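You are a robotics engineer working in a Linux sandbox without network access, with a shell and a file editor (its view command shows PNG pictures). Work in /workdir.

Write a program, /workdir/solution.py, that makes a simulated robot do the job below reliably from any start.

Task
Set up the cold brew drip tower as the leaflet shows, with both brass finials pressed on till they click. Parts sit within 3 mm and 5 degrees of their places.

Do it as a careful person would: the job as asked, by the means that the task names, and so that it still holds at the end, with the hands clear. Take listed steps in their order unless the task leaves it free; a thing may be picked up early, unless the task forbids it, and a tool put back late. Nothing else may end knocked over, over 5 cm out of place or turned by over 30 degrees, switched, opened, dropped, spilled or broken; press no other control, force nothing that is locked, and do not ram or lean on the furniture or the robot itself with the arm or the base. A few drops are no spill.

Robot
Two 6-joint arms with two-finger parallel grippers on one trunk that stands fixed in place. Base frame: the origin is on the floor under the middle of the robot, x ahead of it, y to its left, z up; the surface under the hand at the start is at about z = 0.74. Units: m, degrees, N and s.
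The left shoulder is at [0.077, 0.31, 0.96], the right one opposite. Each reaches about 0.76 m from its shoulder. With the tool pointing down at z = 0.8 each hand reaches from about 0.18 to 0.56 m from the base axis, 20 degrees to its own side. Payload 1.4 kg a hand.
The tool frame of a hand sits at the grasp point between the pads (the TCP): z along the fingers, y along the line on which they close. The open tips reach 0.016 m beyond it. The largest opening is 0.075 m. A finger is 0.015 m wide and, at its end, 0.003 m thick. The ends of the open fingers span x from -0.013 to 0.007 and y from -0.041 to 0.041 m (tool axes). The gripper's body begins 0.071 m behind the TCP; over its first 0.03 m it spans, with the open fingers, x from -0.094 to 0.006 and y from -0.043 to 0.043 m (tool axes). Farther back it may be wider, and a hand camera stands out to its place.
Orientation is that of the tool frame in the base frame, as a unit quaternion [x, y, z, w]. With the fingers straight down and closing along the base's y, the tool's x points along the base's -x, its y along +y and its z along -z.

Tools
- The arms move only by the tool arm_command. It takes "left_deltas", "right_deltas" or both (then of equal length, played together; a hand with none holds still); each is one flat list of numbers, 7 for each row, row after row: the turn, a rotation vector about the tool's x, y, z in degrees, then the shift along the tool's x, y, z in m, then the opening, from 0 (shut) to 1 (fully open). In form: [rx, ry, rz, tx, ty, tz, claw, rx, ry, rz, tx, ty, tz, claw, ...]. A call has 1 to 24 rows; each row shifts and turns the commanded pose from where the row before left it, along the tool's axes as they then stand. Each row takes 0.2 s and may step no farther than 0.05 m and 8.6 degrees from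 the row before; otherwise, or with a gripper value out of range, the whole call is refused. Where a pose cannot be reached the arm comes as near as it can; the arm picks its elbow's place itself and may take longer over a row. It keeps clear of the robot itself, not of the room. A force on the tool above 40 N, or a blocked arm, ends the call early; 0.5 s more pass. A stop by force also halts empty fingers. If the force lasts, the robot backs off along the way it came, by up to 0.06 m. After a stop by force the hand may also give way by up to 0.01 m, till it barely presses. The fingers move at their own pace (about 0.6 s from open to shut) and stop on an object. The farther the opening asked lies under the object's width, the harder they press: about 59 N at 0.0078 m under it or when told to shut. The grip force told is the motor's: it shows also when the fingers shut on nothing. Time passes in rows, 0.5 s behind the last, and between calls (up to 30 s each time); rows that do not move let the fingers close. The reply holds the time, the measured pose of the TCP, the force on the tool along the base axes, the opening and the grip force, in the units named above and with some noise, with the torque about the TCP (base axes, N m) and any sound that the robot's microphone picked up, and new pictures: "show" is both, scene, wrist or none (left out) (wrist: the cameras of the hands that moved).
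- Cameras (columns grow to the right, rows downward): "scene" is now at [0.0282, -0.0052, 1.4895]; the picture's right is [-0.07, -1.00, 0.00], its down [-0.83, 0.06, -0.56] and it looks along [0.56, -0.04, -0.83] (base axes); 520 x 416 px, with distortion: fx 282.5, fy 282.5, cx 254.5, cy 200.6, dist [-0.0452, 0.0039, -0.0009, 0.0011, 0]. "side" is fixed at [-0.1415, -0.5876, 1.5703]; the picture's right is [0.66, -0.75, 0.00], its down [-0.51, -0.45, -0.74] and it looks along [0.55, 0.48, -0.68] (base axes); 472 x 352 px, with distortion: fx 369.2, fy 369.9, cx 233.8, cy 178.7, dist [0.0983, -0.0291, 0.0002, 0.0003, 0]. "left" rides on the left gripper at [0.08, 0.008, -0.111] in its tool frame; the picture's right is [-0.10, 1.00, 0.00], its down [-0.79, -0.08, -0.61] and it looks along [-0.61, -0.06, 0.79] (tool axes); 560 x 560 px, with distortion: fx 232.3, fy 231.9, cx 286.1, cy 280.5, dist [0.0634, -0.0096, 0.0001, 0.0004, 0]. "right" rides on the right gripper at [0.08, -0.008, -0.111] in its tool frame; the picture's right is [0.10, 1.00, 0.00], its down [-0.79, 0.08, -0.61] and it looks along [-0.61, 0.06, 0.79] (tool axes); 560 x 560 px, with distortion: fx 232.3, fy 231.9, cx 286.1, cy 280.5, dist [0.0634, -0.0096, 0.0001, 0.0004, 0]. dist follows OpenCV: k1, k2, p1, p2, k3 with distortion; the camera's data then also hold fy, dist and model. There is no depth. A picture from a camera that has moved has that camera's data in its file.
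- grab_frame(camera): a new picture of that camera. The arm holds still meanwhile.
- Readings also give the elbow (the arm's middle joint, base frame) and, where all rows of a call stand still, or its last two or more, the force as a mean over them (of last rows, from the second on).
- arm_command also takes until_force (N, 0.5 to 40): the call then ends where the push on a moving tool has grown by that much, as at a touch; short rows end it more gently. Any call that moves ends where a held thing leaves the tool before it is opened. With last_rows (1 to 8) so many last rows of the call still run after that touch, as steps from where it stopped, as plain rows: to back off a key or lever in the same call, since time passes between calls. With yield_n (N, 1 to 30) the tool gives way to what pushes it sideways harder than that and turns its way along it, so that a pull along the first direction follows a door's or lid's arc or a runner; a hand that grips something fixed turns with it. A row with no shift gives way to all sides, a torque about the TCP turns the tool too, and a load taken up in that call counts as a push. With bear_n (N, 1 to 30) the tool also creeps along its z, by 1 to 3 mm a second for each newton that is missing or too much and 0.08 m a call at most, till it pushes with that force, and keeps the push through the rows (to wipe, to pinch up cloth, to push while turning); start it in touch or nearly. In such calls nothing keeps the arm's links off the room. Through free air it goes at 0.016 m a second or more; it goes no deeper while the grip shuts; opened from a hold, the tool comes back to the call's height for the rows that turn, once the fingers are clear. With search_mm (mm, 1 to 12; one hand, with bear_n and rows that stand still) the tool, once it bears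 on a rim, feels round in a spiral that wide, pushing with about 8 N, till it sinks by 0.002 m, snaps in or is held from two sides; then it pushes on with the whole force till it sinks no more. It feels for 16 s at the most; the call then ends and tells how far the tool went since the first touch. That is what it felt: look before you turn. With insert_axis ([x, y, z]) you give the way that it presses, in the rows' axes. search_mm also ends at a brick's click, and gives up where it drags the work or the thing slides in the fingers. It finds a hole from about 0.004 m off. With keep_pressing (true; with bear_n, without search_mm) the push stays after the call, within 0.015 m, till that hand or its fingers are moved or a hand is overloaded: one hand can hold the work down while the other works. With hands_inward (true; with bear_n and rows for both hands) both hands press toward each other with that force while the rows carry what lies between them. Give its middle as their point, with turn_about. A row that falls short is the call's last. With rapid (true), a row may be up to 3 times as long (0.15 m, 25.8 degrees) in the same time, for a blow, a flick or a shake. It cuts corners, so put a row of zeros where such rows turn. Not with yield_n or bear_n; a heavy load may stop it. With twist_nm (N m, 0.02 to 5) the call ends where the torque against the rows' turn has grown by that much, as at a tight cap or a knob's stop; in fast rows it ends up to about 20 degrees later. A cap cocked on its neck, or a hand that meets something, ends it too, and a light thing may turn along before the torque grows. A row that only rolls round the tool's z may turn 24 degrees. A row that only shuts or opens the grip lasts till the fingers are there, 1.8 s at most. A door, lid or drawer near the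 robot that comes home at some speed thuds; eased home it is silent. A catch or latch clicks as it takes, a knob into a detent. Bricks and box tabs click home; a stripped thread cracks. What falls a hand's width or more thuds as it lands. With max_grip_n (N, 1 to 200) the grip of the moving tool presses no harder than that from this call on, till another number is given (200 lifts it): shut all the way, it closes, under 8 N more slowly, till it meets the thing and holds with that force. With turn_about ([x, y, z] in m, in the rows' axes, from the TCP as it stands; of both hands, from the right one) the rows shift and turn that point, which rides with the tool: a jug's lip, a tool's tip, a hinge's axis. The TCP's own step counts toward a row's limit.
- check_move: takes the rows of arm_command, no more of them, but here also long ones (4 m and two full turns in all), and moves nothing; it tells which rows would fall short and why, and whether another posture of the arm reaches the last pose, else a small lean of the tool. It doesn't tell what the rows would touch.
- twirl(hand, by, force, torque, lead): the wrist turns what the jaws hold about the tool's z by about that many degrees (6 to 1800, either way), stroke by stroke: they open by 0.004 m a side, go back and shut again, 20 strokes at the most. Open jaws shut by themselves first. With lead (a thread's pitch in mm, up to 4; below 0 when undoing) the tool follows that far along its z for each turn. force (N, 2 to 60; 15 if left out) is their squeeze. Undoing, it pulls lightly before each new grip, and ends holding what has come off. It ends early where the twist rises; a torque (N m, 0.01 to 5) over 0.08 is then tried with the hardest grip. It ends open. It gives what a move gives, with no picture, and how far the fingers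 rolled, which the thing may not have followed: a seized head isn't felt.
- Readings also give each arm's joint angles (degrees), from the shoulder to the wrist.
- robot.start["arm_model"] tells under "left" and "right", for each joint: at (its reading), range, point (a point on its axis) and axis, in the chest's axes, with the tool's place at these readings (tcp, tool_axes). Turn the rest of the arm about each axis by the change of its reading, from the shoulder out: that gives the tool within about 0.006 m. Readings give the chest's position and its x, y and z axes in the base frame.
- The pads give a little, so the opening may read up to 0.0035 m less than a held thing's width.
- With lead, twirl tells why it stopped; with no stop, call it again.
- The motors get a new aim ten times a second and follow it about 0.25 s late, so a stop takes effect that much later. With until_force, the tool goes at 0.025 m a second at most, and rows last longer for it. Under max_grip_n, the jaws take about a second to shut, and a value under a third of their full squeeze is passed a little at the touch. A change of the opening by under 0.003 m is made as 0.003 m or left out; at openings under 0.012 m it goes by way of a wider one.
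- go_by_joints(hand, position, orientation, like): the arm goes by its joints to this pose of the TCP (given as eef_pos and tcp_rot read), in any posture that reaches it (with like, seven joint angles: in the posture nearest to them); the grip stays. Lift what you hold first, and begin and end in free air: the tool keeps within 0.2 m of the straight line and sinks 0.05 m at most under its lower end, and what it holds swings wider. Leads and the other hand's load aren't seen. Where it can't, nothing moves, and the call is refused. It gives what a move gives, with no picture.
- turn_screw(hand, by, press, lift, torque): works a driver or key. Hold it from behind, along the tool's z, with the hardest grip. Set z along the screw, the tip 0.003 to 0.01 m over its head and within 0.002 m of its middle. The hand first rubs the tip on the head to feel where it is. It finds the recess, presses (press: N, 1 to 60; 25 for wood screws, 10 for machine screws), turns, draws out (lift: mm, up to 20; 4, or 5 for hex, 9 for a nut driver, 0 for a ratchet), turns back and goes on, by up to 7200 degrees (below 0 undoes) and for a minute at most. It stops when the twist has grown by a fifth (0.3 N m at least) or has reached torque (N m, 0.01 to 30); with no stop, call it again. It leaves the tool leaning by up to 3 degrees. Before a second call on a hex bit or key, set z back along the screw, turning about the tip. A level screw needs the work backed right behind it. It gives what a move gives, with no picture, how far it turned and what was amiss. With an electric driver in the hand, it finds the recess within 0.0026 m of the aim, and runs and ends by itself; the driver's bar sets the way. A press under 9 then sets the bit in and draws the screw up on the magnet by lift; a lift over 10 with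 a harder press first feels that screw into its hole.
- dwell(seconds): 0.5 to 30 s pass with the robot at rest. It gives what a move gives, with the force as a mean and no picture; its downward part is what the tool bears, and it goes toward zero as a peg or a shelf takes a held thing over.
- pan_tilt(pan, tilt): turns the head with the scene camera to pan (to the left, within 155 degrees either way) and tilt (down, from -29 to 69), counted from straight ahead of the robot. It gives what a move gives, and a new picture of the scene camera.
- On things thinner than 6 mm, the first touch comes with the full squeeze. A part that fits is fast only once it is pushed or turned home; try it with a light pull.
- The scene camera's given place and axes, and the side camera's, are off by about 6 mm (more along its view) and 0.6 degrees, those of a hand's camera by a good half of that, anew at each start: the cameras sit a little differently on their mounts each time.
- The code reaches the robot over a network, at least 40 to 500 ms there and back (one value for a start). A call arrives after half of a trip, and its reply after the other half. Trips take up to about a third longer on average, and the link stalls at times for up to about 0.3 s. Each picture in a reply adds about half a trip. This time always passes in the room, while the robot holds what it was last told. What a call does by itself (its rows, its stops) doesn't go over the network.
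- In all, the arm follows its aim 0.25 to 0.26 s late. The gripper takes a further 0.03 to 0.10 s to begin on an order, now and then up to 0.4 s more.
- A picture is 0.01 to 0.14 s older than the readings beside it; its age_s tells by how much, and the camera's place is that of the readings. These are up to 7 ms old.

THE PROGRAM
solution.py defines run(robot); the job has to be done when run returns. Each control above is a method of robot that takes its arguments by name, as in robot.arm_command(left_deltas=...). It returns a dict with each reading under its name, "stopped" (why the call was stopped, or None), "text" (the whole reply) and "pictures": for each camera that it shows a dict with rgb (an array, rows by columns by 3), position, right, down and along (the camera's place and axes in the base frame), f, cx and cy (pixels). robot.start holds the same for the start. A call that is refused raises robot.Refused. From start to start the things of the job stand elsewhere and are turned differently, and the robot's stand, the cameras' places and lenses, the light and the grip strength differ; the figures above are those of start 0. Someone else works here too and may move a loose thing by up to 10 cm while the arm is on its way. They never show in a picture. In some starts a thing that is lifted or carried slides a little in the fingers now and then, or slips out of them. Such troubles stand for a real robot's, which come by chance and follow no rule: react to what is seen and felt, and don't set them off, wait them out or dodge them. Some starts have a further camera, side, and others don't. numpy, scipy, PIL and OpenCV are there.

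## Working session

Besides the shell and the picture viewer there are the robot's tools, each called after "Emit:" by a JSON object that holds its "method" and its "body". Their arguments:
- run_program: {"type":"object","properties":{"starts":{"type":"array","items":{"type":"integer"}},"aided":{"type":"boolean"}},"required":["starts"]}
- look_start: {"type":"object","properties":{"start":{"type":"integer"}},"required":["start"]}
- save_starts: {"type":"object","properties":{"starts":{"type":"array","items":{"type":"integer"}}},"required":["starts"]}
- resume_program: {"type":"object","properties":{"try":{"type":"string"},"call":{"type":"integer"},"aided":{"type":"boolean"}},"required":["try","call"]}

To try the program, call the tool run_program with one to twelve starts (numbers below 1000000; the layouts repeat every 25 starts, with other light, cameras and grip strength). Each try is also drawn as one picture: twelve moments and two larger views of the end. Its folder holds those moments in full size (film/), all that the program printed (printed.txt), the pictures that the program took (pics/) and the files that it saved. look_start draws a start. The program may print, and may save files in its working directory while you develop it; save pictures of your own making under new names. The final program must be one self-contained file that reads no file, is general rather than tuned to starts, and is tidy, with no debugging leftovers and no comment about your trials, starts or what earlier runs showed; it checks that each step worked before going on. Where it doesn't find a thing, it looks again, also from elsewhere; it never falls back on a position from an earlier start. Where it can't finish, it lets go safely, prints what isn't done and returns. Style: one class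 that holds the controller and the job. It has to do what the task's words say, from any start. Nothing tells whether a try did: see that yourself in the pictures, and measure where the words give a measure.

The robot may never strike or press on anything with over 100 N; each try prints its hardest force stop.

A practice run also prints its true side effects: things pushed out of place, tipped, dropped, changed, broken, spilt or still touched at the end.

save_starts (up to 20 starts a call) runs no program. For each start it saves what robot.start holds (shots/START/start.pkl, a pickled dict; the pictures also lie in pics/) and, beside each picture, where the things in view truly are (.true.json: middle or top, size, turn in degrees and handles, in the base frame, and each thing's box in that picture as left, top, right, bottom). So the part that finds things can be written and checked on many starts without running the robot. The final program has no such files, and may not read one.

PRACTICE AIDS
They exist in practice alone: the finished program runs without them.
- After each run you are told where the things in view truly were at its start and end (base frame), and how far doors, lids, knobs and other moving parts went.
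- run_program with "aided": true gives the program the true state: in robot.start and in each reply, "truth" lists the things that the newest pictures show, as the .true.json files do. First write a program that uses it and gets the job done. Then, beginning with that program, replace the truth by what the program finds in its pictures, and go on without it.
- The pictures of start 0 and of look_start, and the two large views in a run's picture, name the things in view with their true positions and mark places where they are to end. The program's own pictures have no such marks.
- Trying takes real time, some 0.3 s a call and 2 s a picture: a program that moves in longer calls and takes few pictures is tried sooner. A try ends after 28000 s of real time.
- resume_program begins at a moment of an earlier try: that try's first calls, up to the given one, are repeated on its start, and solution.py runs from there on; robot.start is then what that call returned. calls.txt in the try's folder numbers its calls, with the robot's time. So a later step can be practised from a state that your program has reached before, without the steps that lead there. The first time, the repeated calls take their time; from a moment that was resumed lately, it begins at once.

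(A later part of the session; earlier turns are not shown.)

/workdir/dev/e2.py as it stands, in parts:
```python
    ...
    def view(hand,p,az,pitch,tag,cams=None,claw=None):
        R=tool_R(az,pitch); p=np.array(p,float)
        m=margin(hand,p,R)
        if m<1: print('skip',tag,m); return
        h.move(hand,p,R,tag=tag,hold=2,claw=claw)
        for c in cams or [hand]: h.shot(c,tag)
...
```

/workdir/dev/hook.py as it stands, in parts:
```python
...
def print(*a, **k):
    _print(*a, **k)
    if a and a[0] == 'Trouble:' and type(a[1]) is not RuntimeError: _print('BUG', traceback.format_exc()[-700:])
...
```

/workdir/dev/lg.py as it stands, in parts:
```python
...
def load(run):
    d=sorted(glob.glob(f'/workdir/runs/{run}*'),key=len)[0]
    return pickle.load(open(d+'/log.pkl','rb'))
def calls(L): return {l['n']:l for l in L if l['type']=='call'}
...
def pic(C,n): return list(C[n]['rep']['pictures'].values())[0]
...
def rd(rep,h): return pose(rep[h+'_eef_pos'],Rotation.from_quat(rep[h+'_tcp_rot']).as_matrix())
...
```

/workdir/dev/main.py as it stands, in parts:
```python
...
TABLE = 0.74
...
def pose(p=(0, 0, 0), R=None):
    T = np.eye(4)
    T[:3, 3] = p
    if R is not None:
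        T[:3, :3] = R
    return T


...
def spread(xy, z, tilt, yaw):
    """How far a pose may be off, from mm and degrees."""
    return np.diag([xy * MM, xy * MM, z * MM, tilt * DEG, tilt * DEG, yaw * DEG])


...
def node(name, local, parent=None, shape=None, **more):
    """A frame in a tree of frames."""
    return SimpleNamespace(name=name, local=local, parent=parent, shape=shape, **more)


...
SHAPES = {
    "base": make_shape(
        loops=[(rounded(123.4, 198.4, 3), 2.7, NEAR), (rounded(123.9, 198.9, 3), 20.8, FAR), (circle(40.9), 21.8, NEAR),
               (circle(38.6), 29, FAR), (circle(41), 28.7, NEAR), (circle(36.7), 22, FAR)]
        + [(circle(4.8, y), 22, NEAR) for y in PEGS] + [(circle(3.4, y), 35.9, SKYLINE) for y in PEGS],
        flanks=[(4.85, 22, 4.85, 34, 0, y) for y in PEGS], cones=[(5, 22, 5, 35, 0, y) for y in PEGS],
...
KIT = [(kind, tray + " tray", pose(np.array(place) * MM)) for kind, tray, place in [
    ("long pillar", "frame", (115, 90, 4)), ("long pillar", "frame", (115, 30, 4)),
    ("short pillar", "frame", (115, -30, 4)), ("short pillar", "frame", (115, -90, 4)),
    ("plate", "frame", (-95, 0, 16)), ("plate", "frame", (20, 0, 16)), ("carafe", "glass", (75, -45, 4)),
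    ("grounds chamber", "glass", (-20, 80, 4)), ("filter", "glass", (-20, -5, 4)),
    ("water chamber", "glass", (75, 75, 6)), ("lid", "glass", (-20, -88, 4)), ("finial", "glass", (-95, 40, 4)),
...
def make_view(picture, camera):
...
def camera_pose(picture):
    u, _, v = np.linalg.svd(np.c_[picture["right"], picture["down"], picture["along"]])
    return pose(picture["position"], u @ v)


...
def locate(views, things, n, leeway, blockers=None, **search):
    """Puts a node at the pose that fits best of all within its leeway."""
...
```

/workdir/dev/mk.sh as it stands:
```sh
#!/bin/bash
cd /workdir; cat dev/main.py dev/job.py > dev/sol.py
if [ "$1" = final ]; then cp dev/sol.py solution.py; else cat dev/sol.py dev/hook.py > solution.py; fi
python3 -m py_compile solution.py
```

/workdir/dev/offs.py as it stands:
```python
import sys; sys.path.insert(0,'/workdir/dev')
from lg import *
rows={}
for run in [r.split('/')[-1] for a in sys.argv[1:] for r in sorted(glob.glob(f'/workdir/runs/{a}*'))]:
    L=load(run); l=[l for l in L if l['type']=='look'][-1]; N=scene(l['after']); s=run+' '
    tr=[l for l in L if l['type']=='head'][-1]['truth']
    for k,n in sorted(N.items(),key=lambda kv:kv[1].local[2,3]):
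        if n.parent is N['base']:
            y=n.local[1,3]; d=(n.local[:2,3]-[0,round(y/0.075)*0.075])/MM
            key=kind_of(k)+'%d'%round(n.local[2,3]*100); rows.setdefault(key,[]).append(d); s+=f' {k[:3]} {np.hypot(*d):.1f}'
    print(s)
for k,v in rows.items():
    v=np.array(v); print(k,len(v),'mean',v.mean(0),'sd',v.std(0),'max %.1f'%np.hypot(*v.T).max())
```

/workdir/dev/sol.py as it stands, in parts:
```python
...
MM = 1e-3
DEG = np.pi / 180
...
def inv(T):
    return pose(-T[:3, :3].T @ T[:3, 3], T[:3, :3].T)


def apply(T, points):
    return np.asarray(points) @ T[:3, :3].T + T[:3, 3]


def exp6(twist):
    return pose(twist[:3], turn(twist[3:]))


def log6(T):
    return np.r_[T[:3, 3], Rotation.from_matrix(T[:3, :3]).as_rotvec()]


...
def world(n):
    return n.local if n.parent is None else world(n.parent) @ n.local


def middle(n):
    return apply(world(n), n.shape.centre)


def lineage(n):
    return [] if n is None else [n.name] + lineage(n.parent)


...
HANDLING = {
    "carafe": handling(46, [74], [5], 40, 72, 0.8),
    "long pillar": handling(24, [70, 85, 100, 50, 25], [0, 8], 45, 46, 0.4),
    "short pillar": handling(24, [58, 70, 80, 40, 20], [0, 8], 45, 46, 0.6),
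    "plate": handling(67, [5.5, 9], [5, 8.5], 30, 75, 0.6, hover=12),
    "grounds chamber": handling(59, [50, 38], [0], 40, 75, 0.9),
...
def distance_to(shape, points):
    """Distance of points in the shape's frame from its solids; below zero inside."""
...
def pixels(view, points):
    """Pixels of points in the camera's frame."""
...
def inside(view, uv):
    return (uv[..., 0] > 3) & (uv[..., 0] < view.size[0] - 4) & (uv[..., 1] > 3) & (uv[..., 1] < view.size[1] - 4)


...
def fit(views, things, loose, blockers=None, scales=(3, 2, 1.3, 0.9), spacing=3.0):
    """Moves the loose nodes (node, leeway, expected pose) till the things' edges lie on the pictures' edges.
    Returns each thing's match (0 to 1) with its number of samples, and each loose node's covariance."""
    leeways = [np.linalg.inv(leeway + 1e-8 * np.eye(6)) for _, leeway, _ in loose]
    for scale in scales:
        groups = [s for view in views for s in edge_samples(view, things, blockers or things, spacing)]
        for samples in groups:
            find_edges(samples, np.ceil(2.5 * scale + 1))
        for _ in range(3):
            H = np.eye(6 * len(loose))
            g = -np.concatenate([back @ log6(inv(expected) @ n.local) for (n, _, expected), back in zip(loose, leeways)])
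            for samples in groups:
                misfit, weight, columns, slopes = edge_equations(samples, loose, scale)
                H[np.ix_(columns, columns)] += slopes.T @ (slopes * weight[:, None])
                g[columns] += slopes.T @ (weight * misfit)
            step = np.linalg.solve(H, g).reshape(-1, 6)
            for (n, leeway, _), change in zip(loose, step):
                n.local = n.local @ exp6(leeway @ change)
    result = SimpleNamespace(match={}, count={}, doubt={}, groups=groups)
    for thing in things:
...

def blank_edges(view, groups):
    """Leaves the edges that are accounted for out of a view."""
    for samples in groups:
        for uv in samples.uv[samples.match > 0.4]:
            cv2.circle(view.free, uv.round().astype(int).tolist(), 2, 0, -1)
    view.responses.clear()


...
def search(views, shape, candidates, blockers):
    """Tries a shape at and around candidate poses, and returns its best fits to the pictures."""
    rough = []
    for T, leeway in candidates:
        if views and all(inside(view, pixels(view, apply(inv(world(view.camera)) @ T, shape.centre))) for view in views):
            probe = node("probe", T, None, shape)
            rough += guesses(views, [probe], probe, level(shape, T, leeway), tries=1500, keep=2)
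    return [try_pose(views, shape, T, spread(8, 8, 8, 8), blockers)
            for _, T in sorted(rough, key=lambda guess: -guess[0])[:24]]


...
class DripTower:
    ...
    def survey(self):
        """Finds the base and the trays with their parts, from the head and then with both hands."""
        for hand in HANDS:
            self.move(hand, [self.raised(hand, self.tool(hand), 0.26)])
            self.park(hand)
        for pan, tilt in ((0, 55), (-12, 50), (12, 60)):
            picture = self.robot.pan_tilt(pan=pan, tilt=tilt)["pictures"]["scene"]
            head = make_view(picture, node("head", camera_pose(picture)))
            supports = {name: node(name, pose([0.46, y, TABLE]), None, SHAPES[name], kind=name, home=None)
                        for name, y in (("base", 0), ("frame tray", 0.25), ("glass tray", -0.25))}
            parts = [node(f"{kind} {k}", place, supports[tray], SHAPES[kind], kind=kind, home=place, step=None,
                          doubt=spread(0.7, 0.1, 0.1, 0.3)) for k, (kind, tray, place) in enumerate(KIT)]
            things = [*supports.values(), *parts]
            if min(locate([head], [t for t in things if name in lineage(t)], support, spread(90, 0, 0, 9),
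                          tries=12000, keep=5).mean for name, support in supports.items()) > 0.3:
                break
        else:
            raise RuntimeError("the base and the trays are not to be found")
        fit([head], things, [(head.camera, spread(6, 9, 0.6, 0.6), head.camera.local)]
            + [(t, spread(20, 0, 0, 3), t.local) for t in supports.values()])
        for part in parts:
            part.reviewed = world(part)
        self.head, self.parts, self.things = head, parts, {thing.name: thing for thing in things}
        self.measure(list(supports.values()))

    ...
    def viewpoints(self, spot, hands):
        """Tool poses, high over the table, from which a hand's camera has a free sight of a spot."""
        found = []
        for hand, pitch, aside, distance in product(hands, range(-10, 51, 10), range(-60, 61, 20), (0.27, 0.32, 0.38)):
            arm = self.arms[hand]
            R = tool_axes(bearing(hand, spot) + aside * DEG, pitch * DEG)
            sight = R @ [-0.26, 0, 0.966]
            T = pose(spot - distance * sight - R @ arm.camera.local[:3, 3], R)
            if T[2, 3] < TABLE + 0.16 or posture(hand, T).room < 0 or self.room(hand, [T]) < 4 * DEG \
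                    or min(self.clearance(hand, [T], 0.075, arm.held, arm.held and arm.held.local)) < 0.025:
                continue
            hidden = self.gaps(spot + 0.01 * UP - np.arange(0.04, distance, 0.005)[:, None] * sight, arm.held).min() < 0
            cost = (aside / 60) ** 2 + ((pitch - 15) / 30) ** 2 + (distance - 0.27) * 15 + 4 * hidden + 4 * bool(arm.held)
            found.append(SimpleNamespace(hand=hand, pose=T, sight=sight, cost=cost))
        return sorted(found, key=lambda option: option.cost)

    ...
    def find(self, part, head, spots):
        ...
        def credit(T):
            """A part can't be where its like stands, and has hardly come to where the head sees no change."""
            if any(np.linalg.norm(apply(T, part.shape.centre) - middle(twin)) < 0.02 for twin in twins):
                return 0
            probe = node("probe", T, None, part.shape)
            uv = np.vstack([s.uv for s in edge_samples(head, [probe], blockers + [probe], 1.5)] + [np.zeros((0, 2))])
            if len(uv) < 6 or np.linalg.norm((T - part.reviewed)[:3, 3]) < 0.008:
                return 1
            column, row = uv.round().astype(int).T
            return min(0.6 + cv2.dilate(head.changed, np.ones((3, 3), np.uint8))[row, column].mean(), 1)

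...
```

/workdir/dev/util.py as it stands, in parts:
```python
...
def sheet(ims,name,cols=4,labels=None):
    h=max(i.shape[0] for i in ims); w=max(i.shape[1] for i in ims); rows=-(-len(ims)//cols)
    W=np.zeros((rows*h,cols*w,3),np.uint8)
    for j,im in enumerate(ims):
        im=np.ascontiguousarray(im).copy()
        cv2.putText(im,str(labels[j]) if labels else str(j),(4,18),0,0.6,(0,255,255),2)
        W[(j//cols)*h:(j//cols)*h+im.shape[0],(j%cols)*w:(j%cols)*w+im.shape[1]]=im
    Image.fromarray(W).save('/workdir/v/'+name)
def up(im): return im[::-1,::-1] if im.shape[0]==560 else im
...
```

```bash
cd /workdir && python3 - <<'E'
import sys; sys.path.insert(0,'dev')
from lg import *
np.set_printoptions(precision=3,suppress=True)
L=load('027_start106'); C=calls(L)
for n in (157,158,160,161):
    r=C[n]['rep']; print(n,r['clock'],r['right_eef_pos'],r['right_opening'],r['right_grip_force'],r['stopped'])
T=rd(C[158]['rep'],'right')
for k,row in enumerate(np.reshape(C[160]['kw']['right_deltas'],(-1,7))):
    T=T@exp6(np.r_[row[3:6],row[:3]*DEG]); print(k+1,T[:3,3].round(3))
# all slip-outs so far
import re
for f in sorted(glob.glob('runs/0[12]*/printed.txt')):
    t=open(f).read().split('\n')
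    for i,l in enumerate(t):
        if 'held thing left the tool' in l and l.startswith('  #'):
            plan=[x for x in t[:i] if x.startswith('PLAN')][-1]
            found=[x for x in t[i:] if x.startswith('FOUND')][:1]
            print(f.split('/')[1], ' '.join(plan.split()[3:8]), re.search(r'row \d+',l).group(), found[0][-75:] if found else '')
E
```

```text
157 324.2 [0.4536, -0.1131, 0.7871] 0.0578 52.0 None
158 325.9 [0.4517, -0.1135, 0.8095] 0.0578 51.8 None
160 331.1 [0.3871, -0.1433, 0.8541] 0.0 37.2 stopped in row 10 (right hand): the held thing left the tool; the commanded pose is now the measured one
161 332.4 [0.3871, -0.1433, 0.8541] 0.0 37.1 None
1 [ 0.452 -0.113  0.815]
2 [ 0.452 -0.113  0.83 ]
3 [ 0.452 -0.113  0.837]
4 [ 0.452 -0.113  0.839]
5 [ 0.443 -0.118  0.84 ]
6 [ 0.421 -0.128  0.844]
7 [ 0.399 -0.139  0.847]
8 [ 0.389 -0.144  0.848]
9 [ 0.386 -0.145  0.849]
10 [ 0.383 -0.141  0.856]
11 [ 0.376 -0.13   0.876]
12 [ 0.37  -0.118  0.895]
13 [ 0.363 -0.107  0.915]
14 [ 0.356 -0.096  0.934]
15 [ 0.349 -0.085  0.953]
16 [ 0.346 -0.08   0.962]
17 [ 0.345 -0.078  0.965]
18 [ 0.352 -0.072  0.965]
19 [ 0.371 -0.058  0.966]
20 [ 0.389 -0.044  0.967]
21 [ 0.408 -0.03   0.968]
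22 [ 0.427 -0.015  0.969]
23 [ 0.445 -0.001  0.97 ]
24 [0.464 0.013 0.971]
015_start26 grounds chamber 7 right pitch row 4 
020_start34 finial 12 right pitch 45 row 6 orth 0.66 seated False | true ([0.371, -0.425, 0.758], 0, -90.0) rel 2 0 -0
020_start49 filter 8 right pitch 40 row 6 orth 0.79 seated False | true ([0.442, -0.39, 0.783], 0, -94.0) rel -1 -1 0
021_start48 long pillar 1 left pitch row 13 worth 0.73 seated False | true ([0.448, 0.242, 0.778], 90, 78.0) rel 0 1 -1
021_start48 lid 10 right pitch 40 row 4 th 0.56 seated False | true ([0.427, -0.377, 0.761], 0, -89.0) rel -0 -1 -1
024_start78 plate 5 left pitch 28 row 4 orth 0.77 seated False | true ([0.456, 0.182, 0.761], 0, -88.0) rel -2 1 -0
024_start85 filter 8 right pitch 40 row 1 rth 0.78 seated False | true ([0.42, -0.296, 0.783], 0, -104.0) rel -1 -0 0
024_start85 filter 8 right pitch 25 row 6 orth 0.75 seated False | true ([0.405, -0.26, 0.783], 0, -96.0) rel -2 -1 0
025_start91 lid 10 right pitch 40 row 11 th 0.58 seated False | true ([0.311, -0.401, 0.761], 0, -90.0) rel -1 -3 -2
025_start92 finial 12 right pitch 45 row 7 orth 0.63 seated False | true ([0.405, -0.362, 0.755], 90, 0.0) rel 4 -1 -0
025_start94 filter 8 right pitch 40 row 4  worth 0.81 seated False | true ([0.48, -0.29, 0.783], 0, -82.0) rel 0 -0 0
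027_start106 grounds chamber 7 right pitch row 10 .49 seated False | true ([-0.357, -0.595, 0.03], 80, 112.0) rel 935 470 732
027_start107 filter 8 right pitch 40 row 6 orth 0.80 seated False | true ([0.481, -0.297, 0.783], 0, -71.0) rel 1 -0 0
027_start116 plate 4 right pitch 15 row 1 3 worth 0.60 seated False | true ([0.3, 0.13, 0.761], 0, -88.0) rel 2 -1 -2
027_start117 lid 10 right pitch 45 row 4 rth 0.63 seated False | true ([0.489, -0.429, 0.761], 0, -90.0) rel -1 3 -1
```

```bash
cd /workdir && cat dev/t_room.py; python3 dev/t_room.py 027 | cut -c1-200; python3 dev/offs.py 027 | tail -14; awk 'length>120 {print FILENAME": "FNR": "length}' dev/main.py dev/job.py
```

```text
import sys; sys.path.insert(0,'/workdir/dev')
from lg import *
# least stretch room (mm) and J4 room seen in the readings while seating, per step
for run in [r.split('/')[-1] for a in sys.argv[1:] for r in sorted(glob.glob(f'/workdir/runs/{a}*'))]:
    try: L=load(run)
    except FileNotFoundError: continue
    C=calls(L); out={}
    for n,l in looks(L).items():
        p=l['part']; h=l['hand']
        if p is None or p not in l['after']: continue
        j=[0,0,0]+list(posture(h,l['reading']).angles[2:4]/DEG); key=(p,h[0],'held' if l['after'][p][0]==h else 'free')
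        N=scene(l['after']); d=np.linalg.norm((world(N[h])[:3,3]-scene(l['before'])[h].local[:3,3]))/MM
        o=out.setdefault(key,[999,0,0,0]); o[0]=min(o[0],j[3]); o[1]=max(o[1],abs(j[4])); o[2]+=1
    print(run,' '.join(f'{k[0].replace(" ","")}{k[1]}{k[2][0]}:el{v[0]:.0f}/j4 {v[1]:.0f}/n{v[2]}' for k,v in out.items() if v[0]<45 or v[1]>82))
027_start103 plate4lh:el39/j4 70/n10 lid10rh:el41/j4 72/n6
027_start105 plate4lh:el43/j4 79/n9
027_start106 
027_start107 plate4lh:el44/j4 68/n8 finial12rh:el42/j4 54/n7
027_start108 filter8rh:el41/j4 55/n17 lid10rh:el40/j4 51/n6
027_start109 plate4lh:el43/j4 67/n10
027_start110 plate4lh:el42/j4 80/n9 lid10rh:el41/j4 72/n5
027_start111 
027_start113 shortpillar2lh:el44/j4 45/n9 plate4lh:el42/j4 68/n9 waterchamber9rh:el41/j4 49/n11 lid10rh:el41/j4 50/n7
027_start114 plate4lh:el39/j4 69/n8
027_start116 plate4rh:el63/j4 83/n11
027_start117 plate5lh:el45/j4 59/n9 shortpillar2lh:el43/j4 37/n9 plate4lh:el35/j4 64/n8 lid10rh:el45/j4 67/n6
027_start113  lon 0.6 lon 0.2 car 0.8 gro 1.8 fil 0.6 pla 0.5 sho 0.3 sho 0.3 wat 0.6 pla 0.3 fin 0.4 fin 0.6 lid 1.4
027_start114  lon 0.1 car 0.3 lon 1.3 gro 1.1 fil 1.6 pla 0.3 sho 0.2 sho 0.5 wat 0.6 pla 0.2 fin 0.4 fin 0.7 lid 0.5
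027_start116  lon 0.3 lon 0.3 car 0.5 gro 0.6 fil 0.7 pla 0.4 sho 0.0 sho 0.4 wat 0.2 pla 0.3 fin 0.2 fin 0.4 lid 0.8
027_start117  lon 0.2 lon 0.0 car 0.7 gro 1.5 fil 0.2 pla 0.1 sho 0.1 sho 0.5 wat 1.1 pla 0.2 fin 0.2 fin 0.3 lid 2.0
long pillar2 24 mean [-0.   0.1] sd [0.2 0.4] max 1.3
carafe2 12 mean [0.  0.3] sd [0.3 0.3] max 0.8
grounds chamber12 11 mean [ 0.  -0.2] sd [0.7 0.9] max 1.8
filter13 11 mean [0.4 0.9] sd [0.6 0.4] max 2.2
plate14 12 mean [-0.2 -0.1] sd [0.4 0.2] max 0.9
short pillar15 22 mean [-0.1 -0.1] sd [0.2 0.2] max 0.6
water chamber21 11 mean [-0.1  0.4] sd [0.4 0.6] max 1.4
plate24 11 mean [0. 0.] sd [0.1 0.2] max 0.3
finial25 22 mean [ 0.3 -0.1] sd [0.2 0.3] max 0.8
lid32 11 mean [-1.  -0.2] sd [0.5 0.3] max 2.0
dev/main.py: 580: 121
dev/main.py: 732: 121
dev/job.py: 270: 122
```

```bash
cd /workdir && cp dev/main.py dev/main_027.py && cp dev/job.py dev/job_027.py && python3 - <<'E'
import sys; sys.path.insert(0,'dev')
from lg import *
ims=[];names=[]
for run in sorted(glob.glob('runs/027_*')):
    L=load(run.split('/')[-1]); C=calls(L)
    l=[l for l in L if l['type']=='look' and l['part']=='carafe 6'][0]
    im=up(pic(C,l['n'])['rgb']); ims.append(np.ascontiguousarray(im[20:260,80:520])); names.append(run[-3:])
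sheet(ims,'a.png',3,names)
E
python3 - <<'E'
import sys,time; sys.path.insert(0,'/workdir/dev')
from lg import *
for run in sorted(glob.glob('/workdir/runs/02[57]_*'))[::2]:
    L=load(run.split('/')[-1]); c=[l for l in L if l['type']=='call' and l['name']=='pan_tilt'][0]
    picture=c['rep']['pictures']['scene']; head=make_view(picture,node('head',camera_pose(picture))); s=run[-8:]; t0=time.time()
    for name in ('base','frame tray','glass tray'):
        s+=' | '+name
        for y in (0.25,0,-0.25):
            sup=node(name,pose([0.46,y,TABLE]),None,SHAPES[name])
            th=[sup]+[node(f'{k} {i}',p,sup,SHAPES[k]) for i,(k,tr,p) in enumerate(KIT) if tr==name]
            r=locate([head],th,sup,spread(90,0,0,9),tries=12000,keep=5); s+=f' {r.mean:.2f}@{sup.local[1,3]:.2f}'
    print(s,f'{time.time()-t0:.0f}s')
E
```

```text
_start88 | base 0.87@0.01 0.87@0.01 0.87@0.01 | frame tray 0.80@0.29 0.80@0.29 0.39@-0.25 | glass tray 0.37@0.28 0.74@-0.25 0.74@-0.25 4s
_start90 | base 0.88@-0.15 0.87@-0.15 0.88@-0.15 | frame tray 0.83@0.12 0.83@0.12 0.38@-0.41 | glass tray 0.35@0.12 0.36@0.12 0.72@-0.41 4s
_start92 | base 0.84@-0.07 0.84@-0.07 0.84@-0.07 | frame tray 0.78@0.20 0.78@0.20 0.40@-0.33 | glass tray 0.39@0.20 0.79@-0.33 0.79@-0.33 3s
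_start94 | base 0.85@-0.02 0.85@-0.02 0.85@-0.02 | frame tray 0.78@0.23 0.78@0.23 0.35@-0.28 | glass tray 0.31@0.23 0.77@-0.28 0.77@-0.28 3s
_start96 | base 0.85@-0.03 0.85@-0.03 0.85@-0.03 | frame tray 0.78@0.24 0.78@0.24 0.32@-0.29 | glass tray 0.32@0.24 0.74@-0.28 0.74@-0.28 3s
_start98 | base 0.87@-0.01 0.87@-0.01 0.87@-0.01 | frame tray 0.81@0.25 0.81@0.25 0.38@-0.28 | glass tray 0.38@0.24 0.82@-0.28 0.82@-0.28 3s
start103 | base 0.39@0.18 0.85@-0.08 0.85@-0.08 | frame tray 0.77@0.19 0.77@0.19 0.34@-0.32 | glass tray 0.30@0.19 0.38@-0.33 0.75@-0.34 3s
start106 | base 0.84@0.05 0.84@0.05 0.40@-0.21 | frame tray 0.76@0.32 0.76@0.32 0.37@-0.35 | glass tray 0.32@0.32 0.72@-0.21 0.73@-0.21 3s
start108 | base 0.84@0.08 0.84@0.08 0.41@-0.19 | frame tray 0.76@0.34 0.33@-0.19 0.34@-0.19 | glass tray 0.31@0.34 0.69@-0.19 0.69@-0.19 3s
start110 | base 0.84@-0.03 0.84@-0.03 0.84@-0.03 | frame tray 0.79@0.23 0.79@0.23 0.32@-0.29 | glass tray 0.32@0.20 0.76@-0.29 0.76@-0.29 3s
start113 | base 0.90@0.01 0.90@0.01 0.90@0.01 | frame tray 0.79@0.28 0.79@0.28 0.41@-0.25 | glass tray 0.32@0.27 0.83@-0.25 0.83@-0.25 3s
start116 | base 0.36@0.13 0.85@-0.12 0.85@-0.12 | frame tray 0.81@0.13 0.81@0.13 0.81@0.13 | glass tray 0.32@0.13 0.31@0.13 0.80@-0.39 2s
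```

View /workdir/v/a.png

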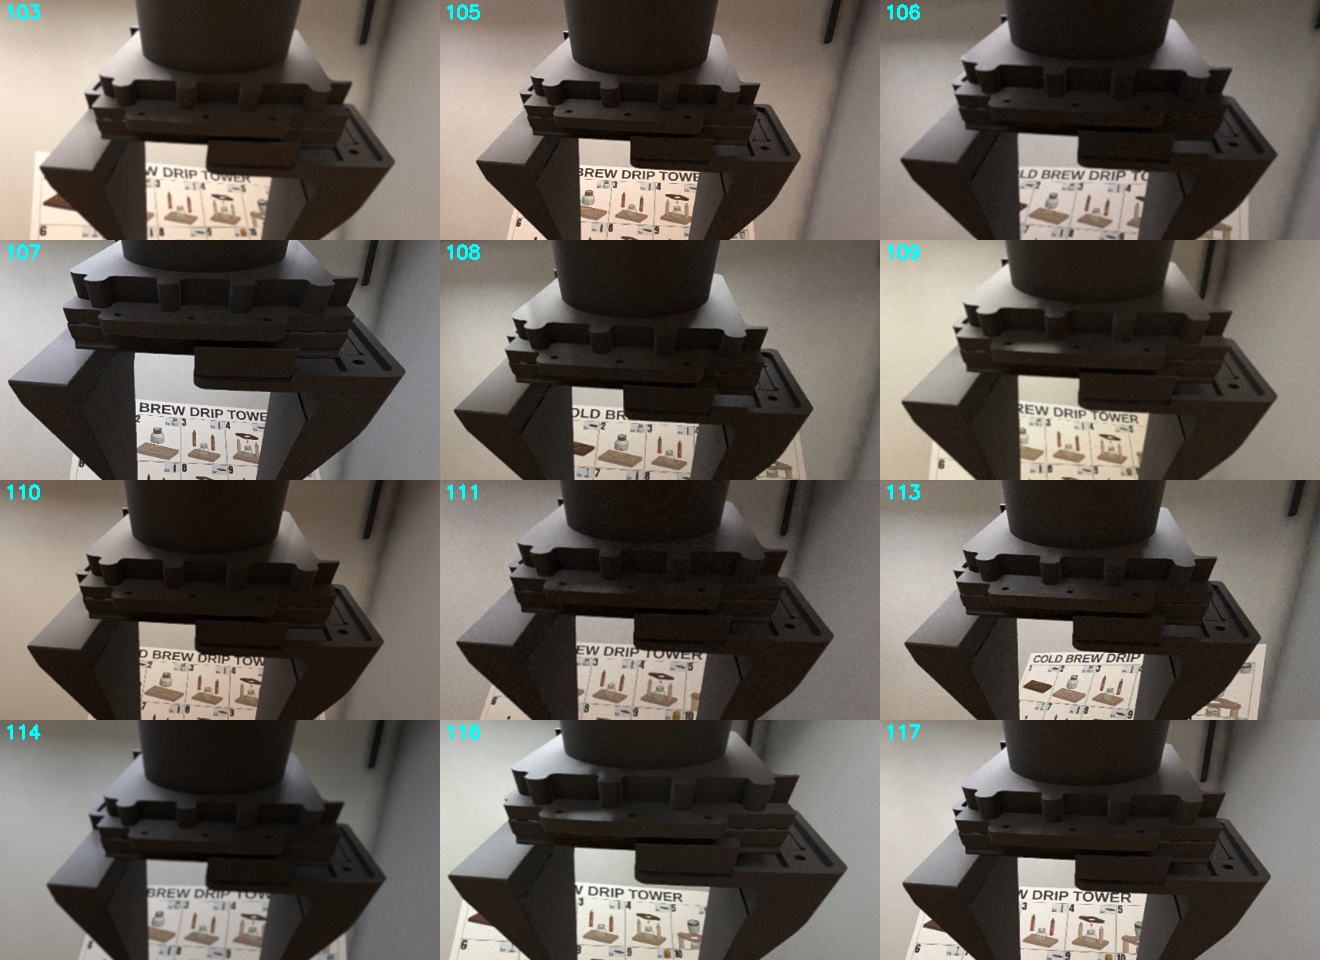

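```bash
cd /workdir && python3 - <<'E'
def sub(path, a, b):
    s=open(path).read(); assert s.count(a)==1,(path,a,s.count(a)); open(path,'w').write(s.replace(a,b))
M,J='dev/main.py','dev/job.py'
sub(M,'''def blank_edges(view, groups):''','''def sweep(view, things, support):
    """Searches the whole table for a support with the things on it, and returns how well they match."""
    group, found = [thing for thing in things if support.name in lineage(thing)], []
    for y in (0.25, 0, -0.25):
        support.local = pose([0.46, y, TABLE])
        found.append((locate([view], group, support, spread(90, 0, 0, 9), tries=12000, keep=5).mean, support.local))
    match, support.local = max(found, key=itemgetter(0))
    return match


def blank_edges(view, groups):''')
sub(J,'''            supports = {name: node(name, pose([0.46, y, TABLE]), None, SHAPES[name], kind=name, home=None)
                        for name, y in (("base", 0), ("frame tray", 0.25), ("glass tray", -0.25))}
''','''            supports = {name: node(name, pose(), None, SHAPES[name], kind=name, home=None)
                        for name in SHAPES if name not in HANDLING}
''')
sub(J,'''            if min(locate([head], [t for t in things if name in lineage(t)], support, spread(90, 0, 0, 9),
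                          tries=12000, keep=5).mean for name, support in supports.items()) > 0.3:
''','''            if all(sweep(head, things, support) > 0.48 for support in supports.values()):
''')
sub(J,'''            if any(np.linalg.norm(apply(T, part.shape.centre) - middle(twin)) < 0.02 for twin in twins):
                return 0
''','''            for twin in twins:
                local = apply(inv(world(twin)) @ T, [part.shape.centre])
                if np.linalg.norm(local - twin.shape.centre) < 0.02 or distance_to(twin.shape, local) < 0.008:
                    return 0
''')
sub(J,'''            cost = (aside / 60) ** 2 + ((pitch - 15) / 30) ** 2 + (distance - 0.27) * 15 + 4 * hidden + 4 * bool(arm.held)
''','''            cost = (aside / 60) ** 2 + ((pitch - 15) / 30) ** 2 + (distance - 0.27) * 15 + 4 * (hidden + bool(arm.held))
''')
sub(M,'''            g = -np.concatenate([back @ log6(inv(expected) @ n.local) for (n, _, expected), back in zip(loose, leeways)])
''','''            g = -np.concatenate([back @ log6(inv(expected) @ n.local) for (n, _, expected), back in zip(loose, backs)])
''')
sub(M,"    leeways = [np.linalg.inv(leeway","    backs = [np.linalg.inv(leeway")
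sub(M,'''        if views and all(inside(view, pixels(view, apply(inv(world(view.camera)) @ T, shape.centre))) for view in views):
''','''        centre = apply(T, shape.centre)
        if views and all(inside(view, pixels(view, apply(inv(world(view.camera)), centre))) for view in views):
''')
E
grep -n "hidden + bool" dev/job.py; dev/mk.sh; awk 'length>120 {print FILENAME": "FNR": "length}' dev/main.py dev/job.py; python3 -m pyflakes dev/sol.py 2>&1 | head
```

```text
269:            cost = (aside / 60) ** 2 + ((pitch - 15) / 30) ** 2 + (distance - 0.27) * 15 + 4 * (hidden + bool(arm.held))
python3.13: No module named pyflakes
```

```bash
cd /workdir && python3 - <<'E'
def sub(path, a, b):
    s=open(path).read(); assert s.count(a)==1,(path,a,s.count(a)); open(path,'w').write(s.replace(a,b))
J='dev/job.py'
sub(J,'''            cost = (aside / 60) ** 2 + ((pitch - 15) / 30) ** 2 + (distance - 0.27) * 15 + 4 * (hidden + bool(arm.held))
''','''            cost = (aside / 60) ** 2 + ((pitch - 15) / 30) ** 2 + (distance - 0.27) * 15
            cost += 4 * hidden + 4 * bool(arm.held)
''')
E
dev/mk.sh; python3 - <<'E'
import sys,time; sys.path.insert(0,'/workdir/dev')
from lg import *
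# sweep over all logged first head pictures
worst=[]
for run in sorted(glob.glob('/workdir/runs/02[0457]_*')):
    try: L=load(run.split('/')[-1])
    except FileNotFoundError: continue
    cs=[l for l in L if l['type']=='call' and l['name']=='pan_tilt']
    if not cs: continue
    picture=cs[0]['rep']['pictures']['scene']; head=make_view(picture,node('head',camera_pose(picture)))
    sup={n:node(n,pose(),None,SHAPES[n]) for n in SHAPES if n not in HANDLING}
    th=list(sup.values())+[node(f'{k} {i}',p,sup[tr],SHAPES[k]) for i,(k,tr,p) in enumerate(KIT)]
    m=[sweep(head,th,s) for s in sup.values()]
    tr={t['name']:t for t in cs[0]['rep']['truth']}
    e=[np.linalg.norm(s.local[:2,3]-tr[n]['centre'][:2])/MM for s,n in zip(sup.values(),('drip tower base','tower frame tray','tower glass tray'))]
    worst.append((min(m),max(e),run[-12:]))
worst.sort(); print(len(worst),worst[:5], max(w[1] for w in worst))
E
```

```text
48 [(np.float64(0.6069172764070009), np.float64(15.583029586162834), '/020_start34'), (np.float64(0.6696332332279249), np.float64(14.29167824637996), '/024_start85'), (np.float64(0.6877187355547423), np.float64(7.801563910375788), '027_start108'), (np.float64(0.703266078360004), np.float64(13.401719467476145), '/024_start86'), (np.float64(0.704250577990914), np.float64(14.792352090186682), '/024_start83')] 21.441446746478153
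```

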